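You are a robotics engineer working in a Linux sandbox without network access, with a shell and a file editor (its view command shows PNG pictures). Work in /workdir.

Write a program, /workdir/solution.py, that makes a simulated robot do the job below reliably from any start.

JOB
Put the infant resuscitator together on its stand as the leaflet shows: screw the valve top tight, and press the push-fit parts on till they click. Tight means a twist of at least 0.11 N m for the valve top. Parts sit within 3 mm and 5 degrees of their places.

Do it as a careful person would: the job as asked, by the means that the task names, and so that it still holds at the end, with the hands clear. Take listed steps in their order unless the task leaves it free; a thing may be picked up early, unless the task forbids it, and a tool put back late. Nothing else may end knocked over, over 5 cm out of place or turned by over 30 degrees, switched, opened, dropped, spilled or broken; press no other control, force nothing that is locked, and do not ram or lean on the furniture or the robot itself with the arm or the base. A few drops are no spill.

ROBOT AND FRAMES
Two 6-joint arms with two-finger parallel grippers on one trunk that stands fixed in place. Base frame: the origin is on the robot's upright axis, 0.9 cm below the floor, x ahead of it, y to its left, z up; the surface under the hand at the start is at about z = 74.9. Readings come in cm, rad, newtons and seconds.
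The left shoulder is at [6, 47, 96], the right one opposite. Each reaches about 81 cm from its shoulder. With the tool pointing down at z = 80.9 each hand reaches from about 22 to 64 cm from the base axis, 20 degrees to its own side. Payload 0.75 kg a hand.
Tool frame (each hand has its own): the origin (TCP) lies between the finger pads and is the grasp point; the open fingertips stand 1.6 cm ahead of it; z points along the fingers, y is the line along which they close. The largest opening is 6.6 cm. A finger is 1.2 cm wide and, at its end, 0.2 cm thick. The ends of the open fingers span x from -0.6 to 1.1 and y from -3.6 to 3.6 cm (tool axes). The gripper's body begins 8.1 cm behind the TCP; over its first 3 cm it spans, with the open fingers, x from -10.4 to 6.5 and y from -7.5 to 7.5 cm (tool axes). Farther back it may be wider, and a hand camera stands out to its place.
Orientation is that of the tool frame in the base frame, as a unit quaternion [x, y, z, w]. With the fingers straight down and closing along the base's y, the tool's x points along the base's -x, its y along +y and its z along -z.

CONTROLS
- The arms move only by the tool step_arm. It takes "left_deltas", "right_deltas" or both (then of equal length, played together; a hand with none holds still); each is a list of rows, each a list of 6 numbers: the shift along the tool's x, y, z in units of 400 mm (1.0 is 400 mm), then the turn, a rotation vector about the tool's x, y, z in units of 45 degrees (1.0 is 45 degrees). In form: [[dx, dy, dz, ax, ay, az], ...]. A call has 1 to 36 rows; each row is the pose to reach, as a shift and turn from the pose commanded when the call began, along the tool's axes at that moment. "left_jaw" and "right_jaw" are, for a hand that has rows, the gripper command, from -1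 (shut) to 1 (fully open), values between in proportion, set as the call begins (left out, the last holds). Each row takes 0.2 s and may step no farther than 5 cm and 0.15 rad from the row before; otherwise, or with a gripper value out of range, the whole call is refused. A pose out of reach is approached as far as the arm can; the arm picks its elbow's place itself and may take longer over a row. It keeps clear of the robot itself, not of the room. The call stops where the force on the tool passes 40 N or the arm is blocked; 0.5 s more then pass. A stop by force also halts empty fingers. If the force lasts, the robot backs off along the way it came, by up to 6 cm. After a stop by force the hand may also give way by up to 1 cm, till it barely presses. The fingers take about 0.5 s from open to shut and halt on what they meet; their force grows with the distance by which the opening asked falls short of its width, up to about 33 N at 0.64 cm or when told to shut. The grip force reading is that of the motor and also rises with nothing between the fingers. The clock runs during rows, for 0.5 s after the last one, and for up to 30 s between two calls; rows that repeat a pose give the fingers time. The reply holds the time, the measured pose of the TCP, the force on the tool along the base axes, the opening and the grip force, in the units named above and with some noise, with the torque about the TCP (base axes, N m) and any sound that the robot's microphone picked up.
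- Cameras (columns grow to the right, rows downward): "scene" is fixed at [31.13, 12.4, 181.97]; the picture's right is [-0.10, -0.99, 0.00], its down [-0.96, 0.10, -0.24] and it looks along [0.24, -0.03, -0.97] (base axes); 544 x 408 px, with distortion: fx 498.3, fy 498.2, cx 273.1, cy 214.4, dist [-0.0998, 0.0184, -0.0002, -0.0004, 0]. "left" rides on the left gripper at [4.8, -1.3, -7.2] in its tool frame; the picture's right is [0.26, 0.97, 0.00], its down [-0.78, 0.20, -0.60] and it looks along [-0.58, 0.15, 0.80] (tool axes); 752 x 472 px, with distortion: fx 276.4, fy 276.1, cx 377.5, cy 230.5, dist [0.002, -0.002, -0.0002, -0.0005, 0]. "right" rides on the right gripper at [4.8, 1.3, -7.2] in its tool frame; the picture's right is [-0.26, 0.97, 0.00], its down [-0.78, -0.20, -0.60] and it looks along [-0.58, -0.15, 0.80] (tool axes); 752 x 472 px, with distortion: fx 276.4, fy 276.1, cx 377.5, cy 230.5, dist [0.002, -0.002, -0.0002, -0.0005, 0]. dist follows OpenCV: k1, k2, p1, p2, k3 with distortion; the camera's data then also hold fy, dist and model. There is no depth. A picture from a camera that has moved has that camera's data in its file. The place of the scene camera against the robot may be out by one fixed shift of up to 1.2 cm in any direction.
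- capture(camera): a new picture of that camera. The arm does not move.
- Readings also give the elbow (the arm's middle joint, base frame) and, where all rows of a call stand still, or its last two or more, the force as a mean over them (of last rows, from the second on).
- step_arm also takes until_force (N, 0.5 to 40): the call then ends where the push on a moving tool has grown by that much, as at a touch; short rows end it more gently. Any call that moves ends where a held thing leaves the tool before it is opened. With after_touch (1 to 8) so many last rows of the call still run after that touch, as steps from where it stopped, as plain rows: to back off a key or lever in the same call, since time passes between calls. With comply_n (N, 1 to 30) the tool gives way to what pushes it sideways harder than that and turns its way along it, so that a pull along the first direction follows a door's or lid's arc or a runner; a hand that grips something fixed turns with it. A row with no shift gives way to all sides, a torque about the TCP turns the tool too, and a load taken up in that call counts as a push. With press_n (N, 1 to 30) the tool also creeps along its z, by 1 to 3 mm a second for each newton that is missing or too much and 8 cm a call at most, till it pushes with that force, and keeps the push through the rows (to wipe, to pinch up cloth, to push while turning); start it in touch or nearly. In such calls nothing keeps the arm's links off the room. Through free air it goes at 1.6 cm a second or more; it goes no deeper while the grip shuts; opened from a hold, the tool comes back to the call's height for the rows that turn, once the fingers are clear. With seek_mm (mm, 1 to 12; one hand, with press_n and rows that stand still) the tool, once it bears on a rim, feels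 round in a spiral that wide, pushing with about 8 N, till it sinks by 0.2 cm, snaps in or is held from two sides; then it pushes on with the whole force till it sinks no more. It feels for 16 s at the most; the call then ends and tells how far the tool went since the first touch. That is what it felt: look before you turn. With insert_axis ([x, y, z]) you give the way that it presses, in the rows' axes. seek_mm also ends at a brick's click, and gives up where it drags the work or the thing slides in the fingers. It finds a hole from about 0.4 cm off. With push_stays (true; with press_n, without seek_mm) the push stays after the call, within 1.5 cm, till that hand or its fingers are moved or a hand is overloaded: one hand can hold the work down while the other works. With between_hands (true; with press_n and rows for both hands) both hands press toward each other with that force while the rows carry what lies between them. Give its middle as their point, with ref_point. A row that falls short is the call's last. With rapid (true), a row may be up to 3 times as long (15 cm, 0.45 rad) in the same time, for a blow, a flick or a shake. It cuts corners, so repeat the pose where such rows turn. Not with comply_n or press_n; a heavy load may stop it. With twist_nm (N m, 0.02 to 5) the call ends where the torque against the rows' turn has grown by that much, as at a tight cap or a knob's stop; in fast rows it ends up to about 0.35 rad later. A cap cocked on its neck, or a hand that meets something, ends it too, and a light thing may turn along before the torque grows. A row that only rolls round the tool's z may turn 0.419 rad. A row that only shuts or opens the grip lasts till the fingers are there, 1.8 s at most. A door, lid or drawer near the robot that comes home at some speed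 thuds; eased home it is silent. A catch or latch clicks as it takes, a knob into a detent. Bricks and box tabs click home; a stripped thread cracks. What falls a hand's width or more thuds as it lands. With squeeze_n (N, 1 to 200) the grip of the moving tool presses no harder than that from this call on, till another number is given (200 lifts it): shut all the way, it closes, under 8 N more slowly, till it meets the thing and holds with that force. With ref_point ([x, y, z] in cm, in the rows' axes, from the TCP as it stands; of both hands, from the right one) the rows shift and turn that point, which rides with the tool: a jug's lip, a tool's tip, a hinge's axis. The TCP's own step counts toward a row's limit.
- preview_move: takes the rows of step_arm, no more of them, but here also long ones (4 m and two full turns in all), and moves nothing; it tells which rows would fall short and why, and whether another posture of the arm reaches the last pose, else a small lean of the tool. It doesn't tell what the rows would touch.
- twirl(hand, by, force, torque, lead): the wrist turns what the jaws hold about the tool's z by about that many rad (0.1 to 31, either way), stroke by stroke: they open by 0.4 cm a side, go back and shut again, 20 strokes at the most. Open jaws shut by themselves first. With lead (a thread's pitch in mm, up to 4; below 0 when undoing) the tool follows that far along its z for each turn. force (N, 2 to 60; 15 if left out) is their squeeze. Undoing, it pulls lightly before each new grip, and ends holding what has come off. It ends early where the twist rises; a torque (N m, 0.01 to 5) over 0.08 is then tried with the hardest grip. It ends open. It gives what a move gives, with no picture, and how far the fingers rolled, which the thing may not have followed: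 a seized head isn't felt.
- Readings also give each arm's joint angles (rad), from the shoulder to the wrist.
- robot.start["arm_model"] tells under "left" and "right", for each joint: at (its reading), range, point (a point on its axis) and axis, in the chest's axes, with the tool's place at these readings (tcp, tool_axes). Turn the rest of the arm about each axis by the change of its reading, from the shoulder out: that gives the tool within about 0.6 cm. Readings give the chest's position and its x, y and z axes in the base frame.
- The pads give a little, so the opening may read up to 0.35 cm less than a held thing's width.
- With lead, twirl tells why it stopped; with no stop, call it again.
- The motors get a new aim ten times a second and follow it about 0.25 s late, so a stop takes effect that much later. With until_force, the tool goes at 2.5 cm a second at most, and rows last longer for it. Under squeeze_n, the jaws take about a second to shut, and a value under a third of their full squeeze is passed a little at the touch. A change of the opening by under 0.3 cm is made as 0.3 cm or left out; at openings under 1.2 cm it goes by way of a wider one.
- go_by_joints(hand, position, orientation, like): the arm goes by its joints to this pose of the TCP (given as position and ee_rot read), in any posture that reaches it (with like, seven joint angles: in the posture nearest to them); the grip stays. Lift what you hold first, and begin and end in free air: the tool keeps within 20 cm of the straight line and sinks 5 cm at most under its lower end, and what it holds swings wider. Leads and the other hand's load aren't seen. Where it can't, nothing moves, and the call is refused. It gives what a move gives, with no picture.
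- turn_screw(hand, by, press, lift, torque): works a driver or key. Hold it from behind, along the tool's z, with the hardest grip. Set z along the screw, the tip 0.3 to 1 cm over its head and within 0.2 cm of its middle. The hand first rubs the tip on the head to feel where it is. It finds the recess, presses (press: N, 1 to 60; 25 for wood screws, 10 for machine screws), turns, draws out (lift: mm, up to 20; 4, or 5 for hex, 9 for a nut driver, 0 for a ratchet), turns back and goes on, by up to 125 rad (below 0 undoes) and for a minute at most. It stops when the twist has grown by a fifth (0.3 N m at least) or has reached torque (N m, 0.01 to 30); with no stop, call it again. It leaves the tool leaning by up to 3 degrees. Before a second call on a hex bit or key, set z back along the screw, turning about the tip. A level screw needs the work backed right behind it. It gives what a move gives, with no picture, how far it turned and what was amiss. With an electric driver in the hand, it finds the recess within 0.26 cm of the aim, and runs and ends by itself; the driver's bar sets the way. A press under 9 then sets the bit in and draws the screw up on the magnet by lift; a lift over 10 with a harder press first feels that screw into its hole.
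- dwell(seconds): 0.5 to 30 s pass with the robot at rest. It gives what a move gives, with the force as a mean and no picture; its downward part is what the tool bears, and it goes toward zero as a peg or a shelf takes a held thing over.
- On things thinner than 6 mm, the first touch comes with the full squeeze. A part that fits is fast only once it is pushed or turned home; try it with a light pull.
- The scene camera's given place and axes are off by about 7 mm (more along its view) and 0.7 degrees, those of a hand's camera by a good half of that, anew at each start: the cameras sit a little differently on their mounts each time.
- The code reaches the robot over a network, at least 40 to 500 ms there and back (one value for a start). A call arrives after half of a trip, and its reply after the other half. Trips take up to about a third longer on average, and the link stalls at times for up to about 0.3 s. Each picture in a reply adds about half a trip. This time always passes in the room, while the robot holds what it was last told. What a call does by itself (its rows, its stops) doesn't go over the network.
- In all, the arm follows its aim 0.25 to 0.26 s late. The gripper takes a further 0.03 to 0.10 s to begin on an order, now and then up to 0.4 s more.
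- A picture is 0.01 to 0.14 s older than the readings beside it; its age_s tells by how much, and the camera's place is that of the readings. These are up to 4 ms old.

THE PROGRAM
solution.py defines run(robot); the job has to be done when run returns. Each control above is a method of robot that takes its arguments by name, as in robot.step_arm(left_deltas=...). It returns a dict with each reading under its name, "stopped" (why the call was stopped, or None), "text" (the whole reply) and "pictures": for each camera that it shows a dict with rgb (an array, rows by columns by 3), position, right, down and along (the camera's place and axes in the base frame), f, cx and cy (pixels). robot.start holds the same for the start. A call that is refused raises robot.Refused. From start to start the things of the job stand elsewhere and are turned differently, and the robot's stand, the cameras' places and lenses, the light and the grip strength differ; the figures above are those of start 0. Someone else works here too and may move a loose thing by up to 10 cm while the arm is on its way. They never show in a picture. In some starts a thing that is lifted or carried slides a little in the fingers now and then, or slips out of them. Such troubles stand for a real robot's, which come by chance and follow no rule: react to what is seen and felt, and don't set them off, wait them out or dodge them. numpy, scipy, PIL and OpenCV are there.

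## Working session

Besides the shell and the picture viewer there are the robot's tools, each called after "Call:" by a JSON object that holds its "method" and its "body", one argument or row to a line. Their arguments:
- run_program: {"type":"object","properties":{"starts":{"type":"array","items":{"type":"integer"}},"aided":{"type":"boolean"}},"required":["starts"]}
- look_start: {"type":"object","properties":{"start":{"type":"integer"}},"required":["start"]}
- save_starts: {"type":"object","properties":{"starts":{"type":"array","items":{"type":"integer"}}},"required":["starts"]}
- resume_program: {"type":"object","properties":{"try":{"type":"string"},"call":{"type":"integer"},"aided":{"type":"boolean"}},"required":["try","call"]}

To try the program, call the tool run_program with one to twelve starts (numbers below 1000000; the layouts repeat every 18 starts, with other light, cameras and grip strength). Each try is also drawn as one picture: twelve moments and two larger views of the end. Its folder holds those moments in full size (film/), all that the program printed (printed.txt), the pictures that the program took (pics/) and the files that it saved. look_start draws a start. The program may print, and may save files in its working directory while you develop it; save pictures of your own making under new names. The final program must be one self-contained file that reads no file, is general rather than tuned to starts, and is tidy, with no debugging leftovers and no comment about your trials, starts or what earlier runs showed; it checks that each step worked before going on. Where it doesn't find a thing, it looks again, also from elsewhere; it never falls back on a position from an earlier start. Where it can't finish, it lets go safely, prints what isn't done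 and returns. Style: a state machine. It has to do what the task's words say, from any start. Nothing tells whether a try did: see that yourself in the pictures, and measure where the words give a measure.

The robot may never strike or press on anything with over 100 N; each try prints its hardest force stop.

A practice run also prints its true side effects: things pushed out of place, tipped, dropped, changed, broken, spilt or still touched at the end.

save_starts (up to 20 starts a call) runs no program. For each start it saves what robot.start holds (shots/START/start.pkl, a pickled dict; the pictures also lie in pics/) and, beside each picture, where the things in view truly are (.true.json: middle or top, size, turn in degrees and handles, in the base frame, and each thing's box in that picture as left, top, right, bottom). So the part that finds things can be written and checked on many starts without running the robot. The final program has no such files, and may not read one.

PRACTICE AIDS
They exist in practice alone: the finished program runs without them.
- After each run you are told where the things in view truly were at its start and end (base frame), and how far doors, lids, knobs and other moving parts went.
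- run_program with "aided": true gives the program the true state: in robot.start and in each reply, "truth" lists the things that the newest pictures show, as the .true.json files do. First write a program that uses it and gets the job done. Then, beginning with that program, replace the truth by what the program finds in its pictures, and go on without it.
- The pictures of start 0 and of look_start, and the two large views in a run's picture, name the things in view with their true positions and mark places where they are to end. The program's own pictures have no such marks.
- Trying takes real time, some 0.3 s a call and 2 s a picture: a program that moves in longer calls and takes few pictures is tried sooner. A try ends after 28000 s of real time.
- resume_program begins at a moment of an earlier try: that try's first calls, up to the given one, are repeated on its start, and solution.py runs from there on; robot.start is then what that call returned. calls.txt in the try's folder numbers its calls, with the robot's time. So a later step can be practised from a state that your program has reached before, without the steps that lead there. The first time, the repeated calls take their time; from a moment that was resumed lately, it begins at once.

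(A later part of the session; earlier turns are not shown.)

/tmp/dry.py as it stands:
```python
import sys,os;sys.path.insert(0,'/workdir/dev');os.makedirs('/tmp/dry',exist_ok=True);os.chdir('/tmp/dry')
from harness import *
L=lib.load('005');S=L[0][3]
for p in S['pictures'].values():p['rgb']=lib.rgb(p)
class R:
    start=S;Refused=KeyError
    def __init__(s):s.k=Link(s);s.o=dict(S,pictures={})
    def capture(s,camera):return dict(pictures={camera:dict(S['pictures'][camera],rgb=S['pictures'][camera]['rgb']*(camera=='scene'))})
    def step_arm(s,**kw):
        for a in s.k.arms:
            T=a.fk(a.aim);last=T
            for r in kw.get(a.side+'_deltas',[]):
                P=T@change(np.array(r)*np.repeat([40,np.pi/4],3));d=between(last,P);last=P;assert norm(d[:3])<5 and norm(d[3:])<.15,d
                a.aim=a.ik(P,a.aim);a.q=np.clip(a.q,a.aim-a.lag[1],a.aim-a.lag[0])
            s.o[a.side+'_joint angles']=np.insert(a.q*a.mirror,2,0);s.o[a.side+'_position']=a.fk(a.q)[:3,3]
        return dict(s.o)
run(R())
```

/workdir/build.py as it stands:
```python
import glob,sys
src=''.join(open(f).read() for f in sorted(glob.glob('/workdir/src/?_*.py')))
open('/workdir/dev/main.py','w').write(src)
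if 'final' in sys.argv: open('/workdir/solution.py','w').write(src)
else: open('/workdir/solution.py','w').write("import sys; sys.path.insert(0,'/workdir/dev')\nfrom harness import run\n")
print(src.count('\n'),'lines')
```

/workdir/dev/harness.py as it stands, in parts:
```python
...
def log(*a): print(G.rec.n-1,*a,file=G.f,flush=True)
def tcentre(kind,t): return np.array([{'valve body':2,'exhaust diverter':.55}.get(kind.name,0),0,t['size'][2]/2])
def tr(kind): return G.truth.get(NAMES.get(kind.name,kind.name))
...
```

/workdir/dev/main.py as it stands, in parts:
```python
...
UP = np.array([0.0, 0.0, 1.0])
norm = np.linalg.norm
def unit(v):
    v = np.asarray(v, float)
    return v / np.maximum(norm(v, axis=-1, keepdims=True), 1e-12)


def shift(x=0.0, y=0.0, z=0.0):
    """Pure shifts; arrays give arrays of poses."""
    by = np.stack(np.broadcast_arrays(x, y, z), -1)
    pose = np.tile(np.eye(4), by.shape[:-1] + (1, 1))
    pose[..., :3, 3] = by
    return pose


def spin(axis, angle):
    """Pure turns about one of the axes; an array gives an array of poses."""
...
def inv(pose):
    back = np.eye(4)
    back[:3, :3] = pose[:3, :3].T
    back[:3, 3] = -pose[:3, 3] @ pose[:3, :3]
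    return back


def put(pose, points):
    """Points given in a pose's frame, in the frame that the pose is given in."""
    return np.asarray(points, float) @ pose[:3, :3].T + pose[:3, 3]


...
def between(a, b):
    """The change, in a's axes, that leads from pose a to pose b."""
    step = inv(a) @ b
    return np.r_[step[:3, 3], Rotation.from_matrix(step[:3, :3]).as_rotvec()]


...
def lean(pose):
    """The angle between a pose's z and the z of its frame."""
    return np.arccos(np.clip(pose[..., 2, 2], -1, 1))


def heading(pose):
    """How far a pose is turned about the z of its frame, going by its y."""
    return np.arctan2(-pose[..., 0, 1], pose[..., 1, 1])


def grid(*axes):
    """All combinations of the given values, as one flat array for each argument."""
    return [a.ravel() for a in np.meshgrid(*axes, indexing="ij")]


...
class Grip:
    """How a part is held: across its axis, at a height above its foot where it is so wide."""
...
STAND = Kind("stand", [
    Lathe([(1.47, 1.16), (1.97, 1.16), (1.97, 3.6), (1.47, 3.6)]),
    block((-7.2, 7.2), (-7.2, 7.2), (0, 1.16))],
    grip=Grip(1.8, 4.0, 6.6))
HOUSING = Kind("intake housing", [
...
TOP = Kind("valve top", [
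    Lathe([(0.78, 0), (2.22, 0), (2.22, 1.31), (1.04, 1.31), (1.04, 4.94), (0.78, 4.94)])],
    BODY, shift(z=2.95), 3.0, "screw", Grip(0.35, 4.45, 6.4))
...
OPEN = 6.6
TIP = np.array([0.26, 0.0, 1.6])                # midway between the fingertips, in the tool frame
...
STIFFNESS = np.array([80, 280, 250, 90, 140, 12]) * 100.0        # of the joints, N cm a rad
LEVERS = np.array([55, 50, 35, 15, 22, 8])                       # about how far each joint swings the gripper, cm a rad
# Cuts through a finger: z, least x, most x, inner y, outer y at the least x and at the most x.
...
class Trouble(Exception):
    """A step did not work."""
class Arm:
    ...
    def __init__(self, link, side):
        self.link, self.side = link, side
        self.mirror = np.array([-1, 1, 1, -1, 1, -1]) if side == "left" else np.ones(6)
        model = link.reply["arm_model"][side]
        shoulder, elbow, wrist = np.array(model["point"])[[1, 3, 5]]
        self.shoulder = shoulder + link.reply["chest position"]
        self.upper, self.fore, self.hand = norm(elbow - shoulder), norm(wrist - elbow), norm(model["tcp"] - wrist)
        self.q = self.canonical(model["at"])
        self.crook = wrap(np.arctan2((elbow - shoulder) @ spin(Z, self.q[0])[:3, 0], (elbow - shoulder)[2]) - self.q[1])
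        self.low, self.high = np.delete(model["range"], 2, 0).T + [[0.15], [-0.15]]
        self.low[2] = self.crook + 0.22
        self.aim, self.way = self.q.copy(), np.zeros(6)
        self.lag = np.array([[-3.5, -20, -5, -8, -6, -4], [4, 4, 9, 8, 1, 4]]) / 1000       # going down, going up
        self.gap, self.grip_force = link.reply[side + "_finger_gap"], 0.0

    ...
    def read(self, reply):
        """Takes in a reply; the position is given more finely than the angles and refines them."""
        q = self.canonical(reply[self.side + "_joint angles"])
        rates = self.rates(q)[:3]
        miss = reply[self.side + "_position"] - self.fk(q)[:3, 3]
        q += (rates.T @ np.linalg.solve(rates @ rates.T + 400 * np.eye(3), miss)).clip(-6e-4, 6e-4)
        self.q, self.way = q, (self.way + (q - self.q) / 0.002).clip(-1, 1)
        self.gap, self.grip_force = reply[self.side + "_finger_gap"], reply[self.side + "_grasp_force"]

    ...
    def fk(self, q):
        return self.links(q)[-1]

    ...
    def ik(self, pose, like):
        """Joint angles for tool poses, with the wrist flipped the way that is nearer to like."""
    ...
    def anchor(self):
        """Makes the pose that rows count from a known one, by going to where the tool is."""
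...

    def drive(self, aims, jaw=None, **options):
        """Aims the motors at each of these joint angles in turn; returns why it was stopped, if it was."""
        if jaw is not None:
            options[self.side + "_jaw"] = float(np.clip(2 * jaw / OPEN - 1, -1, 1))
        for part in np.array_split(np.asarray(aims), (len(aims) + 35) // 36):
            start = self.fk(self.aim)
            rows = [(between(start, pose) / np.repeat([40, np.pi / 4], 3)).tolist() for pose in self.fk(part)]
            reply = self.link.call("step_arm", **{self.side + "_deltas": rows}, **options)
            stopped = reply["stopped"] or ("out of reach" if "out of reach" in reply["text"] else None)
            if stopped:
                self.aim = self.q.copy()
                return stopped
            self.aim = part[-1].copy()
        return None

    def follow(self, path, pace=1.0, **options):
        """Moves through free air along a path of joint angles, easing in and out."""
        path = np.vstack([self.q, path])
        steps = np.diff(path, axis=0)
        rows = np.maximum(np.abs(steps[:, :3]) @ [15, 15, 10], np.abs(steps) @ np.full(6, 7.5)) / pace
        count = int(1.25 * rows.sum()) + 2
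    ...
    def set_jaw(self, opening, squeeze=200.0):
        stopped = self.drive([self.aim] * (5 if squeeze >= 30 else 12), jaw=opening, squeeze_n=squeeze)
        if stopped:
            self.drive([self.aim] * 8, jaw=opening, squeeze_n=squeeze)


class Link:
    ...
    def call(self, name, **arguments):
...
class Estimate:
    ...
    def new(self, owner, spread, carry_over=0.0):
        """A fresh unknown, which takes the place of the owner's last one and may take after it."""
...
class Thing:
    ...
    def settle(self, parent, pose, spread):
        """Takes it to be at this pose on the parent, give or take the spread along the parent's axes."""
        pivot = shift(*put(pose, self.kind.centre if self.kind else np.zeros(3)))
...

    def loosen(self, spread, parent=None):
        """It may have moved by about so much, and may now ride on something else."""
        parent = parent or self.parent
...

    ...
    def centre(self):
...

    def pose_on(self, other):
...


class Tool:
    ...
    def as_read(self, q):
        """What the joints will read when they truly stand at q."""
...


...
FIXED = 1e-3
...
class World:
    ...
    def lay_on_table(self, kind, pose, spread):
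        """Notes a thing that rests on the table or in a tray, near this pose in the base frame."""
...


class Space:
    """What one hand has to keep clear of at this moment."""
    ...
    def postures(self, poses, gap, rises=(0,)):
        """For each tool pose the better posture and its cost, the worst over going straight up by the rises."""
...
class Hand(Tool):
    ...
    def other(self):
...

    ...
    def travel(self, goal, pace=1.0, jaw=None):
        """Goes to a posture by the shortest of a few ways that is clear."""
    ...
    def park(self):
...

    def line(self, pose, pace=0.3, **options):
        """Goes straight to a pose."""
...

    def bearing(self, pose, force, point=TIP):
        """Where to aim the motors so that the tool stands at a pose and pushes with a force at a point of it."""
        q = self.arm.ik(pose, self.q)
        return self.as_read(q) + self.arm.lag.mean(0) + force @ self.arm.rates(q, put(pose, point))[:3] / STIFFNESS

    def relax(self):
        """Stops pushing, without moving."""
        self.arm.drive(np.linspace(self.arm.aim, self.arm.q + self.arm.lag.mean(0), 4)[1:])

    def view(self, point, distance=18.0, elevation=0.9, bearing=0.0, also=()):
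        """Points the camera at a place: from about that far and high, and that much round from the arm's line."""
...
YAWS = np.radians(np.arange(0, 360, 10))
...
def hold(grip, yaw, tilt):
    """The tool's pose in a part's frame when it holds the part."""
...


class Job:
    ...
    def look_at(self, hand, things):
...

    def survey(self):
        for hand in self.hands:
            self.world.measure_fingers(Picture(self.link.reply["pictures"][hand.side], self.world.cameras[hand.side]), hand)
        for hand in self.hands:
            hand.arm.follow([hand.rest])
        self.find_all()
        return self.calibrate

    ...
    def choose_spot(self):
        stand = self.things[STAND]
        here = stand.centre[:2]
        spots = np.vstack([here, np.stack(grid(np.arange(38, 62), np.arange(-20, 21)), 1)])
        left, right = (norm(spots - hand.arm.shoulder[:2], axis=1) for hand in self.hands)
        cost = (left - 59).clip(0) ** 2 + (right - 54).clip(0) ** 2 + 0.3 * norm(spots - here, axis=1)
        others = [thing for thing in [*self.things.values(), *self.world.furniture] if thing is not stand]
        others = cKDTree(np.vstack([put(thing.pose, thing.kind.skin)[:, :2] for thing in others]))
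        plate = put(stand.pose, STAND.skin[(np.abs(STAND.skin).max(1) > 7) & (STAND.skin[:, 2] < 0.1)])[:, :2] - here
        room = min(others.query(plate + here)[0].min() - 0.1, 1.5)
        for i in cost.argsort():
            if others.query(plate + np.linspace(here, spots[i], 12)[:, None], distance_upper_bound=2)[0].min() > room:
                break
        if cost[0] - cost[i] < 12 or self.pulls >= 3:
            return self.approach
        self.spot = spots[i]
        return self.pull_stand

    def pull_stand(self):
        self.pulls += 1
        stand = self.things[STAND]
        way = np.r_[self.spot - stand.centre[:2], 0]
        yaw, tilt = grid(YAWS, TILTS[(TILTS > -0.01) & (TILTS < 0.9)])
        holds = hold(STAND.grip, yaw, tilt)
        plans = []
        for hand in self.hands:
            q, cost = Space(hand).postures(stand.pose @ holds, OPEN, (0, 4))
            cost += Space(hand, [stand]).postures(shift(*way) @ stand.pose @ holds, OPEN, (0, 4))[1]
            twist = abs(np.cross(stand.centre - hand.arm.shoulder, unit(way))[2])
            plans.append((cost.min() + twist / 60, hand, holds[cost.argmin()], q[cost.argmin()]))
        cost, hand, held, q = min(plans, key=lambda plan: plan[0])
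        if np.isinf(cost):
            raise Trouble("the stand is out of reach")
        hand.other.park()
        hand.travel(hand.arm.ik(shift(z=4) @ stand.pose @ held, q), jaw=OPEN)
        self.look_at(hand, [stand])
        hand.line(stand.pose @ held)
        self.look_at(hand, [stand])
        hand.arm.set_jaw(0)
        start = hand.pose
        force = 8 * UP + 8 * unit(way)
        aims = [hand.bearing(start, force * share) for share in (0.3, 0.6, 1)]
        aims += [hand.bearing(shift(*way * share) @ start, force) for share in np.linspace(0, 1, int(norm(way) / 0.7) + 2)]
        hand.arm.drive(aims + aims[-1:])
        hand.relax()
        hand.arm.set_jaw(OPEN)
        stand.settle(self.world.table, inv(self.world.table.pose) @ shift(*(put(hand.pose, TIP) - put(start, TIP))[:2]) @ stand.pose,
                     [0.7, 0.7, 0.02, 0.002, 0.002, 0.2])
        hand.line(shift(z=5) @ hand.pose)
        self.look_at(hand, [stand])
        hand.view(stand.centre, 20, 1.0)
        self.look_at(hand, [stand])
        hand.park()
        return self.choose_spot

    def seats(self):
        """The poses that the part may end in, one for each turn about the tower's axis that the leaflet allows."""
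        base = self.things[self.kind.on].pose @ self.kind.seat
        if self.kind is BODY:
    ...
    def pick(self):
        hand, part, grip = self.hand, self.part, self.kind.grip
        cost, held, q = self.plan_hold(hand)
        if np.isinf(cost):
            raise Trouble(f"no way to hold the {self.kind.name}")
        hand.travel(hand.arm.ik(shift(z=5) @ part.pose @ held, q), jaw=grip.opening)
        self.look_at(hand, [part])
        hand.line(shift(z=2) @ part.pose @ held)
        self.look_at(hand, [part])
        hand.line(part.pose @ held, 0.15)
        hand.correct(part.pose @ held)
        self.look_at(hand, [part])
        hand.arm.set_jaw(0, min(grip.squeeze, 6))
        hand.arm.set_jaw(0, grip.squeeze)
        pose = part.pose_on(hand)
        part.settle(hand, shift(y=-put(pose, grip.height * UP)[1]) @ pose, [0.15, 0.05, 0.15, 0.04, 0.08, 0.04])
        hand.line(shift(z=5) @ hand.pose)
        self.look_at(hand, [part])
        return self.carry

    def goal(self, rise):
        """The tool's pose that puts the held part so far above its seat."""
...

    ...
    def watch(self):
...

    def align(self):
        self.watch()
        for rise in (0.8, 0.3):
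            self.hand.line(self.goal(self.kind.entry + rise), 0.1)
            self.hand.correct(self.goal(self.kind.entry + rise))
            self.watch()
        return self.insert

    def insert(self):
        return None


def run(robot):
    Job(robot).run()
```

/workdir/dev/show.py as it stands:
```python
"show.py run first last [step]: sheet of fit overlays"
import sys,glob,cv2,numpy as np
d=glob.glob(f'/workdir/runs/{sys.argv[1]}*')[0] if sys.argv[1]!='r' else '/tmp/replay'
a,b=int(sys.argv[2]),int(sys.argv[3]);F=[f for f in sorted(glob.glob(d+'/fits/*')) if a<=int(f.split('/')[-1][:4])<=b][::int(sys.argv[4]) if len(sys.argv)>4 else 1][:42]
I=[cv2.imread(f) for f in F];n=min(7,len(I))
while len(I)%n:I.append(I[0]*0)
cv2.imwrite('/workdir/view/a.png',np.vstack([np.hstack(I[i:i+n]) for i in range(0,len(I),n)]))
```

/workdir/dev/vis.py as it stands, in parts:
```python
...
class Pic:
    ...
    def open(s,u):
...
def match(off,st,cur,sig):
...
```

```bash
cd /workdir
cat > dev/ed.py <<'E'
import re,glob
def sub(old,new,count=1):
    F=[f for f in glob.glob('/workdir/src/?_*.py')+['/workdir/dev/harness.py'] if old in open(f).read()]
    assert len(F)==1,(F,old);s=open(F[0]).read();assert count==0 or s.count(old)==count,(s.count(old),old);open(F[0],'w').write(s.replace(old,new))
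def fn(file,name,new):
    "replace a def (with its decorators) in src/<file>_*.py"
    f=glob.glob(f'/workdir/src/{file}_*.py')[0];L=open(f).read().split('\n')
    I=[i for i,l in enumerate(L) if re.match(rf'\s*(def|class) {name}\b',l)];assert len(I)==1,(name,I)
    i=I[0];ind=len(L[i])-len(L[i].lstrip());j=i+1
    while j<len(L) and (not L[j].strip() or len(L[j])-len(L[j].lstrip())>ind):j+=1
    if new.strip():
        while not L[j-1].strip():j-=1
    while L[i-1].strip().startswith('@'):i-=1
    open(f,'w').write('\n'.join(L[:i]+(new.strip('\n').split('\n') if new.strip() else [])+L[j:]))
E
cd dev && python - <<'E'
from ed import *
sub('''        self.lag = np.array([[-3.5, -20, -5, -8, -6, -4], [4, 4, 9, 8, 1, 4]]) / 1000       # going down, going up
''','''        self.trim, self.urge = np.zeros(6), np.zeros(6)
''')
sub('LEVERS = np','FRICTION = np.array([2, 12.5, 7, 4.5, 3, 1.5]) / 1000           # by how much a moving joint trails its aim\nLEVERS = np')
sub('''        rates = self.rates(q)[:3]
        miss = reply[self.side + "_position"] - self.fk(q)[:3, 3]''','''        rates = self.rates(q)[:3]
        miss = reply[self.side + "_position"] - self.fk(q)[:3, 3]''')
fn('c','follow','''
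    def sag(self, q):
        """By how much the motors must be aimed off to stand at q, friction aside."""
        forearm = np.sin(q[1] + q[2])
        return self.trim - np.array([0, 0.0115 * np.sin(q[1] + self.crook) + 0.011 * forearm, 0.011 * forearm, 0, 0.001, 0])

    def follow(self, path, pace=1.0, free=True, **options):
        """Moves along a path of joint angles, easing in and out; in free air the miss trims the aim."""
        path = np.vstack([self.q, path])
        steps = np.abs(np.diff(path, axis=0))
        rows = np.maximum(steps @ LEVERS / 4.2, steps.sum(1) / 0.135) / pace
        count = int(1.25 * rows.sum()) + 2
        speed = np.minimum(np.minimum(np.arange(count) + 1, count - np.arange(count)), max(0.2 * count, 1))
        along = np.cumsum(speed) / speed.sum() * rows.sum()
        aims, last = [], self.q
        for q in np.stack([np.interp(along, np.r_[0, rows.cumsum()], joint) for joint in path.T], 1):
            moving = np.abs(q - last) > 0.25 * FRICTION
            self.urge = np.where(moving, np.sign(q - last), self.urge)
            last = np.where(moving, q, last)
            aims.append(q + self.sag(q) + self.urge * FRICTION)
        stopped = self.drive(aims + aims[-1:], **options)
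        if stopped:
            raise Trouble(f"the {self.side} arm was stopped: {stopped}")
        if free:
            self.trim = (self.trim + 0.5 * (path[-1] - self.q)).clip(-0.025, 0.025)
''')
fn('c','drive','''
    def drive(self, aims, jaw=None, **options):
        """Aims the motors at each of these joint angles in turn; returns why it was stopped, if it was."""
        if jaw is not None:
            options[self.side + "_jaw"] = float(np.clip(2 * jaw / OPEN - 1, -1, 1))
        steps = []
        for a, b in zip([self.aim, *aims], aims):
            step = between(self.fk(a), self.fk(b))
            steps += list(np.linspace(a, b, int(max(norm(step[:3]) / 4.8, norm(step[3:]) / 0.144)) + 2)[1:])
        for part in np.array_split(np.array(steps), (len(steps) + 35) // 36):
            start = self.fk(self.aim)
            rows = [(between(start, pose) / np.repeat([40, np.pi / 4], 3)).tolist() for pose in self.fk(part)]
            reply = self.link.call("step_arm", **{self.side + "_deltas": rows}, **options)
            stopped = reply["stopped"] or ("out of reach" if "out of reach" in reply["text"] else None)
            if stopped:
                self.aim = self.q.copy()
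                return stopped
            self.aim = part[-1].copy()
        return None
''')
fn('f','correct','''
    def correct(self, pose, point=TIP, tolerance=0.08, tries=3):
        """Brings a point of the tool right above or below its place in a pose, mostly by the wrist."""
        for _ in range(tries):
            at = put(self.pose, point)
            miss = (put(pose, point) - at)[:2]
            if norm(miss) < tolerance:
                break
            ease = np.array([0.7, 0.3, 0.6, 4.0, 4.0, 0.0])
            rates = self.arm.rates(self.q, at)[:2] * ease
            self.arm.follow([self.arm.q + ease * (rates.T @ np.linalg.solve(rates @ rates.T + 50 * np.eye(2), miss))], 0.15)
''')
fn('f','bearing','''
    def bearing(self, pose, force, point=TIP):
        """Where to aim the motors so that the tool stands at a pose and pushes with a force at a point of it."""
        q = self.as_read(self.arm.ik(pose, self.q))
        load = force @ self.arm.rates(q, put(self.arm.fk(q), point))[:3]
        return q + self.arm.sag(q) + self.arm.urge * FRICTION + load / STIFFNESS
''')
sub('self.arm.q + self.arm.lag.mean(0), 4)[1:])','self.arm.q + self.arm.sag(self.arm.q), 4)[1:])\n        self.arm.urge = np.zeros(6)')
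sub('''            hand.arm.follow([hand.rest])''','''            hand.arm.anchor()
            hand.arm.follow([hand.rest])''')
sub('grip=Grip(1.8, 4.0, 6.6))','grip=Grip(2.3, 0.7, 2.6))')
fn('h','pull_stand','''
    def pull_stand(self):
        """Takes the stand by the wall of its socket and slides it, lifting some of its weight."""
        self.pulls += 1
        stand, grip = self.things[STAND], STAND.grip
        way = np.r_[self.spot - stand.centre[:2], 0]
        yaw, tilt, side = grid(YAWS, np.radians(np.arange(0, 41, 5)), (-1.5, 1.5))
        holds = spin(Z, yaw) @ shift(0.7 * np.tan(tilt), side) @ hold(grip, 0 * yaw, tilt)
        plans = []
        for hand in self.hands:
            space = Space(hand, [stand])
            q, cost = space.postures(stand.pose @ holds, grip.opening, (0, 4))
            cost += space.cost(hand.arm.ik(shift(*way) @ stand.pose @ holds, q), grip.opening) + 2 * tilt ** 2
            lever = abs(np.cross(stand.centre - hand.arm.shoulder, unit(way))[2])
            plans.append((cost.min() + lever / 60, hand, holds[cost.argmin()], q[cost.argmin()]))
        cost, hand, held, q = min(plans, key=lambda plan: plan[0])
        if np.isinf(cost):
            raise Trouble("the stand is out of reach")
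        hand.other.park()
        self.reach(hand, stand, held, q)
        hand.arm.set_jaw(0)
        start, extra = hand.pose, np.zeros(6)
        hand.arm.urge = np.array([0, -1, -1, 0, 0, 0])
        hand.arm.drive(np.linspace(hand.arm.aim, hand.bearing(start, 6 * UP), 4)[1:])
        for share in [*np.linspace(0, 1, int(norm(way) / 2.5) + 2)[1:], 1, 1]:
            pose = shift(*way * share) @ start
            if hand.arm.drive(np.linspace(hand.arm.aim, hand.bearing(pose, 6 * UP + 4 * unit(way)) + extra, 7)[1:]):
                break
            extra[0] = np.clip(extra[0] + 0.7 * (hand.arm.ik(pose, q) - hand.q)[0], -0.08, 0.08)
            dbg(hand.pose[:3,3]-pose[:3,3],extra[0],hand.arm.gap,self.link.reply[hand.side+'_ft_force'])
        hand.relax()
        hand.arm.set_jaw(grip.opening)
        moved = shift(*(put(hand.pose, TIP) - put(start, TIP))[:2])
        self.things[STAND] = stand = self.world.lay_on_table(STAND, moved @ stand.pose, [0.7, 0.7, 0.02])
        hand.line(shift(z=5) @ hand.pose)
        hand.view(stand.centre, 20, 1.0)
        self.look_at(hand, [stand])
        hand.park()
        return self.choose_spot

    def reach(self, hand, thing, held, q):
        """Brings the open fingers down round a thing, looking at it on the way."""
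        hand.travel(hand.arm.ik(shift(z=5) @ thing.pose @ held, q), jaw=thing.kind.grip.opening)
        self.look_at(hand, [thing])
        hand.line(shift(z=2) @ thing.pose @ held)
        self.look_at(hand, [thing])
        hand.correct(thing.pose @ held)
        hand.line(shift(z=(put(thing.pose @ held, TIP) - put(hand.pose, TIP))[2]) @ hand.pose, 0.15)
        hand.correct(thing.pose @ held)
        self.look_at(hand, [thing])
''')
s=open('../src/h_job.py').read()
a=s.index("        hand.travel(hand.arm.ik(shift(z=5) @ part.pose @ held, q), jaw=grip.opening)");b=s.index("        hand.arm.set_jaw(0, min(grip.squeeze, 6))")
open('../src/h_job.py','w').write(s[:a]+"        self.reach(hand, part, held, q)\n"+s[b:])
fn('h','align','''
    def align(self):
        hand, kind = self.hand, self.kind
        self.watch()
        hand.line(self.goal(kind.entry + 0.9), 0.15)
        self.watch()
        for rise in (0.9, 0.3):
            self.lower(kind.entry + rise)
            hand.correct(self.goal(0), self.foot(), 0.04, 5)
        self.watch()
        hand.correct(self.goal(0), self.foot(), 0.04, 5)
        return self.insert

    def foot(self):
        return self.part.pose_on(self.hand)[:3, 3]

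    def astray(self):
        """The part's pose on its seat."""
        return inv(self.seat) @ self.part.pose_on(self.things[self.kind.on])

    def lower(self, rise, **options):
        drop = self.astray()[2, 3] - rise
        if drop > 0.1:
            self.hand.line(shift(z=-drop) @ self.hand.pose, 0.1, **options)
''')
fn('h','insert','''
    def insert(self):
        hand, kind = self.hand, self.kind
        def rep(t): dbg(t,self.astray()[:3,3],np.degrees(lean(self.astray())),hand.arm.gap,self.link.reply[hand.side+'_ft_force'])
        rep('start')
        start = hand.pose
        top = self.astray()[2, 3]
        for rise in np.r_[np.arange(top - 0.5, 0.1, -0.5), 0]:
            hand.line(shift(z=rise - top) @ start, 0.1, free=False)
            rep(rise)
            if self.astray()[2, 3] > rise + 0.4: break
        self.part.loosen([0.05, 0.03, 0.05, 0.02, 0.05, 0.02]); self.watch(); rep('seen')
        for force in (4, 8, 12, 16, 20, 25, 30):
            pose = shift(z=put(hand.pose, self.foot())[2] - put(start, self.foot())[2]) @ start
            self.link.heard = ''
            stopped = hand.arm.drive([hand.bearing(pose, -force * UP, self.foot())] * 3)
            rep(force)
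            if self.link.heard or stopped or kind.fit != 'push' and force >= 12: break
        self.part.loosen([0.1, 0.03, 0.1, 0.02, 0.05, 0.02]); self.watch(); rep('seen')
        return self.release

    def release(self):
        hand, kind, part = self.hand, self.kind, self.part
        hand.relax()
        hand.arm.set_jaw(kind.grip.opening)
        part.settle(self.things[kind.on], self.seat, [0.1, 0.1, 0.3, 0.05, 0.05, FIXED if kind.round else 0.1])
        hand.line(shift(*-3 * hand.pose[:3, 2] + 2 * UP) @ hand.pose)
        self.things[STAND].loosen([0.1, 0.1, 0.01, 0.001, 0.001, 0.01])
        self.watch()
        dbg('END', self.astray()[:3,3], np.degrees(lean(self.astray())), np.degrees(heading(self.astray())))
        self.to_do.pop(0)
        return self.approach if self.to_do else None
''')
sub("def tcentre(","main.dbg=lambda *a:log('   dbg',*[np.round(x,2) if isinstance(x,float) else x for x in a])\ndef tcentre(")
E
cat > cfg.py <<'E'
from harness import *
RESUME=None
def stop(job,name): return job.kind is TOP
E
cd .. && python build.py && python /tmp/dry.py; tail -3 /tmp/dry/log.txt
```

```text
1415 lines
tolist(),
                   ^^^^^^^^^^^^^^^^^^^^^^^^^^^^^^^^^^^^^^^^^^^^^^^^^^^^^^^^^^^^^^^^^^
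                   like=np.insert(aim * self.mirror, 2, 0).tolist())
                   ^^^^^^^^^^^^^^^^^^^^^^^^^^^^^^^^^^^^^^^^^^^^^^^^^
  File "/workdir/dev/harness.py", line 38, in call
    o=_call(self,name,**kw)
  File "/workdir/dev/main.py", line 484, in call
    self.reply = getattr(self.robot, name)(**arguments)
                 ~~~~~~~^^^^^^^^^^^^^^^^^^
  File "/workdir/dev/lib.py", line 23, in __getattr__
    fn=getattr(s._r,name)
AttributeError: 'R' object has no attribute 'go_by_joints'

AttributeError: 'R' object has no attribute 'go_by_joints'

0 END cpu 1
```

```bash
cd /workdir && cp /tmp/dry.py dev/dry.py && sed -i 's/    def step_arm(s,\*\*kw):/    def go_by_joints(s,**kw):return dict(s.o)\n    def step_arm(s,**kw):/; s/np.clip(a.q,a.aim-a.lag\[1\],a.aim-a.lag\[0\])/np.clip(a.q,a.aim-a.sag(a.aim)-FRICTION,a.aim-a.sag(a.aim)+FRICTION)/' dev/dry.py && python dev/dry.py; tail -3 /tmp/dry/log.txt
```

```text
()
  File "/workdir/dev/main.py", line 1406, in release
    hand.line(shift(*-3 * hand.pose[:3, 2] + 2 * UP) @ hand.pose)
    ~~~~~~~~~^^^^^^^^^^^^^^^^^^^^^^^^^^^^^^^^^^^^^^^^^^^^^^^^^^^^
  File "/workdir/dev/harness.py", line 49, in line
    r=_line(self,pose,*a,**k);log('   line',self.side,'miss',put(self.pose,TIP)-put(pose,TIP),'q',self.q,'dq',np.round(1000*(self.q-self.arm.ik(pose,self.q)),1),'lean %.0f'%np.degrees(np.pi-lean(pose)));return r
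  File "/workdir/dev/main.py", line 1105, in line
    raise Trouble(f"out of the {self.side} arm's reach")
main.Trouble: out of the left arm's reach

main.Trouble: out of the left arm's reach

87 END cpu 11
```

Call:
{"method": "run_program", "body": {
  "starts": [17],
  "aided": true
}}

```text
start 17: the program ran to its end; ended at 626 s after 319 calls; force stops 0; side effects: none; picture: runs/010_start17/film.png
truly, at the start (base frame, cm): resuscitator stand middle [57.4, -11.7, 75.0], turned -92.0 degrees; intake housing middle [46.4, 19.3, 77.0], turned -8.0 degrees; intake disc middle [47.1, 30.8, 74.6], turned 102.0 degrees; lip valve middle [52.9, -44.0, 74.5], turned -44.0 degrees; membrane ring middle [55.8, -33.9, 73.7], turned -116.0 degrees; resuscitator bag middle [58.4, 30.5, 77.1], turned -98.0 degrees; valve body middle [56.8, 17.1, 76.0], turned 93.0 degrees; valve top middle [34.3, -31.1, 76.5], turned -97.0 degrees; exhaust diverter middle [40.3, -24.1, 74.8], turned 81.0 degrees; face mask middle [41.5, -37.4, 76.0], turned -45.0 degrees; pressure limiter middle [39.8, -30.1, 75.0], turned 20.0 degrees; valve parts tray middle [39.8, -31.8, 73.9], turned -97.0 degrees; bag parts tray middle [54.6, 24.0, 73.9], turned -103.0 degrees
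truly, at the end (base frame, cm): resuscitator stand middle [38.4, -2.4, 75.0], turned -87.0 degrees; intake housing middle [38.5, -2.4, 77.5], turned -19.0 degrees; lip valve middle [38.5, -2.3, 94.5], turned -20.0 degrees; membrane ring middle [55.8, -33.9, 73.7], turned -116.0 degrees; resuscitator bag middle [38.5, -2.4, 84.5], turned 35.0 degrees; valve body middle [36.5, -2.5, 91.8], turned -177.0 degrees; valve top middle [34.3, -31.1, 76.5], turned -97.0 degrees; exhaust diverter middle [40.3, -24.1, 74.8], turned 81.0 degrees; face mask middle [41.5, -37.4, 76.0], turned -45.0 degrees; pressure limiter middle [39.8, -30.1, 75.0], turned 20.0 degrees; bag parts tray middle [54.6, 24.0, 73.9], turned -103.0 degrees; valve parts tray middle [39.8, -31.8, 73.9], turned -97.0 degrees
```

```bash
cd /workdir && grep -v -e " see " -e " line " runs/010*/log.txt | cut -c1-150
```

```text
0 STATE survey intake housing t 0 cpu 0
6 STATE calibrate intake housing t 20 cpu 1
27 STATE choose_spot intake housing t 91 cpu 4
27 STATE pull_stand intake housing t 91 cpu 4
36    jaw right (0,) gap 0.9 force 33.0
38    dbg [ 1.4  -0.78  0.12] 0.02 0.83 [27.3, 10.8, -12.1]
39    dbg [ 1.54 -0.95  0.26] 0.03 0.81 [22.2, 6.0, -11.8]
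40    dbg [ 1.53 -0.93  0.38] 0.05 0.83 [25.5, 6.7, -11.8]
41    dbg [ 1.18 -0.27  0.56] 0.06 0.81 [22.6, 4.3, -6.7]
42    dbg [0.77 0.29 0.66] 0.06 0.81 [21.1, 6.0, -9.9]
43    dbg [0.42 0.75 0.82] 0.06 0.76 [19.0, 7.5, -8.3]
44    dbg [0.38 0.87 0.94] 0.05 0.76 [18.1, 5.9, -7.1]
45    dbg [0.67 0.68 1.03] 0.06 0.74 [16.1, 6.3, -6.0]
46    dbg [0.93 0.5  1.17] 0.06 0.74 [17.8, 6.4, -6.4]
47    dbg [0.65 0.65 1.21] 0.06 0.69 [14.7, -0.2, -3.4]
48    dbg [0.65 0.65 1.21] 0.06 0.69 [12.2, -2.8, -4.2]
50    jaw right (2.6,) gap 2.6 force 0.0
55 STATE choose_spot intake housing t 148 cpu 5
55 STATE approach intake housing t 148 cpu 5
57 STATE pick intake housing t 155 cpu 6
64    jaw left (0, 6) gap 4.28 force 7.3
65    jaw left (0, 200.0) gap 4.21 force 31.4
67 STATE carry intake housing t 173 cpu 7
70 STATE align intake housing t 189 cpu 7
90 STATE insert intake housing t 210 cpu 9
90    dbg start [-0.05  0.06  2.46] 0.33 4.21 [4.6, -6.7, -5.4]
91    dbg 1.96 [ 0.07 -0.05  2.35] 0.48 4.21 [-2.6, 4.3, 2.9]
92    dbg 1.46 [ 0.06 -0.07  1.87] 0.48 4.21 [-0.7, 1.2, 3.8]
94    dbg seen [ 0.07 -0.05  1.83] 0.48 4.21 [-0.7, 1.2, 3.8]
95    dbg 4 [-0.06  0.06  1.53] 0.59 4.21 [-6.6, 10.7, 1.9]
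96    dbg 8 [-0.1   0.08  1.21] 0.65 4.21 [2.0, -2.4, 5.6]
97    dbg 12 [-0.08  0.08  0.58] 0.68 4.21 [6.2, -8.1, 6.1]
98    dbg 16 [-0.06  0.06  0.1 ] 0.57 4.21 [1.7, -3.6, 11.5]
99    dbg 20 [-0.03  0.05  0.08] 0.53 4.21 [4.8, -7.7, 21.6]
100    dbg 25 [-0.03  0.06  0.01] 0.64 4.21 [7.5, -10.3, 27.8]
101    dbg 30 [-0.02  0.07 -0.01] 0.69 4.21 [6.0, -9.4, 30.1]
103    dbg seen [-0.    0.09  0.12] 0.93 4.21 [6.0, -9.4, 30.1]
103 STATE release intake housing t 223 cpu 10
105    jaw left (6.4,) gap 6.42 force 0.1
108    dbg END [0.04 0.07 0.13] 0.96 0.0
108 STATE approach intake disc t 229 cpu 11
112 STATE pick intake disc t 246 cpu 11
124    jaw left (0, 6) gap 0.55 force 7.2
125    jaw left (0, 200.0) gap 0.44 force 33.5
127 STATE carry intake disc t 272 cpu 13
130 STATE align intake disc t 289 cpu 13
148 STATE insert intake disc t 307 cpu 15
148    dbg start [-0.   -0.04  1.97] 1.45 0.44 [-0.1, -0.2, 2.3]
149    dbg 1.47 [-0.1  -0.22  1.84] 1.58 0.44 [-1.4, 1.1, 3.8]
150    dbg 0.97 [-0.21 -0.39  1.7 ] 1.8 0.44 [1.3, -2.2, 7.8]
152    dbg seen [-0.19 -0.36  1.71] 3.47 0.44 [1.3, -2.2, 7.8]
153    dbg 4 [-0.08 -0.12  1.52] 3.21 0.97 [0.3, -0.3, 2.9]
154    dbg 8 [0.14 0.31 0.67] 3.16 1.06 [2.3, -2.3, 5.6]
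155    dbg 12 [0.04 0.15 0.24] 3.14 1.06 [1.2, -2.1, 11.7]
157    dbg seen [0.05 0.11 0.2 ] 1.07 1.06 [1.2, -2.1, 11.7]
157 STATE release intake disc t 315 cpu 16
159    jaw left (3.6,) gap 3.56 force 0.1
162    dbg END [-0.   -0.06  0.16] 0.84 0.0
162 STATE approach bag t 322 cpu 16
166 STATE pick bag t 339 cpu 17
175    jaw left (0, 6) gap 5.8 force 4.8
176    jaw left (0, 200.0) gap 5.13 force 28.3
178 STATE carry bag t 369 cpu 18
182 STATE align bag t 391 cpu 19
194 STATE insert bag t 402 cpu 20
194    dbg start [-0.01  0.06  2.85] 0.99 5.89 [2.0, -2.1, 2.6]
195    dbg 2.35 [0.02 0.13 2.55] 1.06 5.89 [0.5, -0.6, 4.8]
196    dbg 1.85 [0.08 0.13 2.09] 1.13 5.89 [2.3, -2.1, 4.3]
197    dbg 1.35 [0.1  0.14 1.65] 1.07 5.89 [2.3, -1.7, 4.0]
198    dbg 0.85 [0.17 0.13 1.03] 0.94 5.89 [2.4, -1.4, 4.1]
199    dbg 0.35 [0.2  0.11 0.97] 0.59 5.89 [1.3, -0.2, 7.1]
201    dbg seen [0.17 0.16 1.  ] 0.58 5.89 [1.3, -0.2, 7.1]
202    dbg 4 [-0.15 -0.    0.52] 1.12 5.89 [0.5, -0.5, 2.6]
203    dbg 8 [-0.14 -0.06  0.23] 1.04 5.89 [3.2, -2.8, 7.7]
204    dbg 12 [-0.1  -0.06  0.15] 0.73 5.89 [-0.2, 0.1, 14.0]
205   !! ['heard: snap']
205    dbg 16 [-0.04 -0.06  0.13] 0.31 5.89 [4.4, -2.0, 18.6]
206    dbg 20 [-0.04 -0.06  0.11] 0.1 5.89 [-4.9, 4.4, 21.4]
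207    dbg 25 [-0.09 -0.04  0.07] 0.13 5.89 [-7.3, 7.1, 26.8]
208    dbg 30 [-0.05  0.01  0.02] 0.1 5.89 [7.2, -4.2, 33.3]
210    dbg seen [ 0.01 -0.05  0.09] 0.59 5.89 [7.2, -4.2, 33.3]
210 STATE release bag t 421 cpu 22
212    jaw left (6.6,) gap 6.6 force 0.1
215    dbg END [-0.03  0.03  0.12] 0.51 -0.0
215 STATE approach valve body t 428 cpu 22
219 STATE pick valve body t 446 cpu 23
230    jaw left (0, 6) gap 3.89 force 6.0
231    jaw left (0, 200.0) gap 3.82 force 31.2
233 STATE carry valve body t 472 cpu 24
237 STATE align valve body t 496 cpu 25
252 STATE insert valve body t 509 cpu 27
252    dbg start [ 0.02 -0.    1.59] 0.3 3.82 [2.2, -3.4, 2.2]
253    dbg 1.09 [-0.01 -0.01  1.22] 0.51 3.82 [-1.4, 4.0, 2.3]
254    dbg 0.59 [-0.09  0.03  0.92] 0.33 3.82 [-0.5, -0.2, 3.7]
255    dbg 0.0 [-0.04  0.04  0.22] 0.32 3.82 [2.0, -4.0, 3.6]
257    dbg seen [-0.03 -0.02  0.18] 0.77 3.82 [2.0, -4.0, 3.6]
258    dbg 4 [-0.01  0.11  0.08] 0.56 3.82 [6.6, -14.8, 9.0]
259    dbg 8 [-0.08  0.07  0.04] 0.59 3.82 [2.2, -6.8, 12.2]
260    dbg 12 [-0.07  0.07  0.04] 0.59 3.82 [2.7, -5.3, 13.8]
261    dbg 16 [-0.08 -0.   -0.03] 0.7 3.82 [-0.5, 1.5, 16.2]
262   !! ['heard: snap']
262    dbg 20 [-0.06 -0.07 -0.11] 0.76 3.82 [-3.6, 8.7, 18.6]
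263    dbg 25 [-0.12 -0.11 -0.14] 0.98 3.82 [-3.0, 5.7, 24.6]
264    dbg 30 [-0.12 -0.08 -0.12] 0.94 3.82 [1.7, -4.6, 31.2]
266    dbg seen [-0.1  -0.08 -0.03] 0.45 3.82 [1.7, -4.6, 31.2]
266 STATE release valve body t 525 cpu 28
268    jaw left (6.2,) gap 6.21 force 0.1
271    dbg END [-0.01 -0.05  0.04] 0.64 7.24
271 STATE approach lip valve t 532 cpu 29
276 STATE pick lip valve t 557 cpu 30
288    jaw right (0, 6) gap 1.33 force 4.8
289    jaw right (0, 200.0) gap 1.13 force 32.9
291 STATE carry lip valve t 580 cpu 31
294 STATE align lip valve t 597 cpu 32
305 STATE insert lip valve t 609 cpu 34
305    dbg start [0.01 0.01 0.87] 0.38 1.13 [3.5, 2.4, 4.8]
306    dbg 0.37 [-0.01  0.03  0.52] 0.51 1.13 [-0.2, 0.4, 4.4]
307    dbg 0.0 [0.02 0.1  0.03] 0.47 1.13 [3.6, 5.1, 6.6]
309    dbg seen [ 0.1   0.08 -0.01] 3.07 1.13 [3.6, 5.1, 6.6]
310    dbg 4 [0.12 0.12 0.  ] 3.1 1.13 [0.2, 0.6, 7.6]
311    dbg 8 [ 0.12  0.09 -0.02] 3.3 1.13 [0.1, 1.8, 11.2]
312    dbg 12 [ 0.13  0.07 -0.02] 3.43 1.1 [5.1, 7.8, 20.4]
314    dbg seen [0.14 0.08 0.04] 6.02 1.1 [5.1, 7.8, 20.4]
314 STATE release lip valve t 618 cpu 36
316    jaw right (3.8,) gap 3.82 force 0.0
319    dbg END [-0.04  0.05  0.03] 0.36 0.0
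319 STATE approach valve top t 625 cpu 36
319 END cpu 36
```

```bash
cd /workdir && ls && wc -l src/*.py dev/*.py
```

```text
build.py
dev
pics
runs
shots
solution.py
src
start0
view
   227 src/a_geometry.py
    85 src/b_parts.py
   181 src/c_arm.py
   208 src/d_estimate.py
   195 src/e_vision.py
   248 src/f_world.py
   271 src/h_job.py
    49 dev/ba.py
     3 dev/cfg.py
    18 dev/dry.py
    14 dev/ed.py
    18 dev/fing.py
    17 dev/fing2.py
    51 dev/fing3.py
    23 dev/fing4.py
    38 dev/fitshape.py
    13 dev/fric.py
    88 dev/harness.py
    25 dev/kinfit.py
    29 dev/kinfit2.py
    18 dev/lag.py
    25 dev/lag2.py
   104 dev/lib.py
  1415 dev/main.py
    17 dev/ortho.py
    14 dev/plot.py
    21 dev/shapes0.py
     7 dev/show.py
    19 dev/tab.py
   150 dev/vis.py
  3591 total
```

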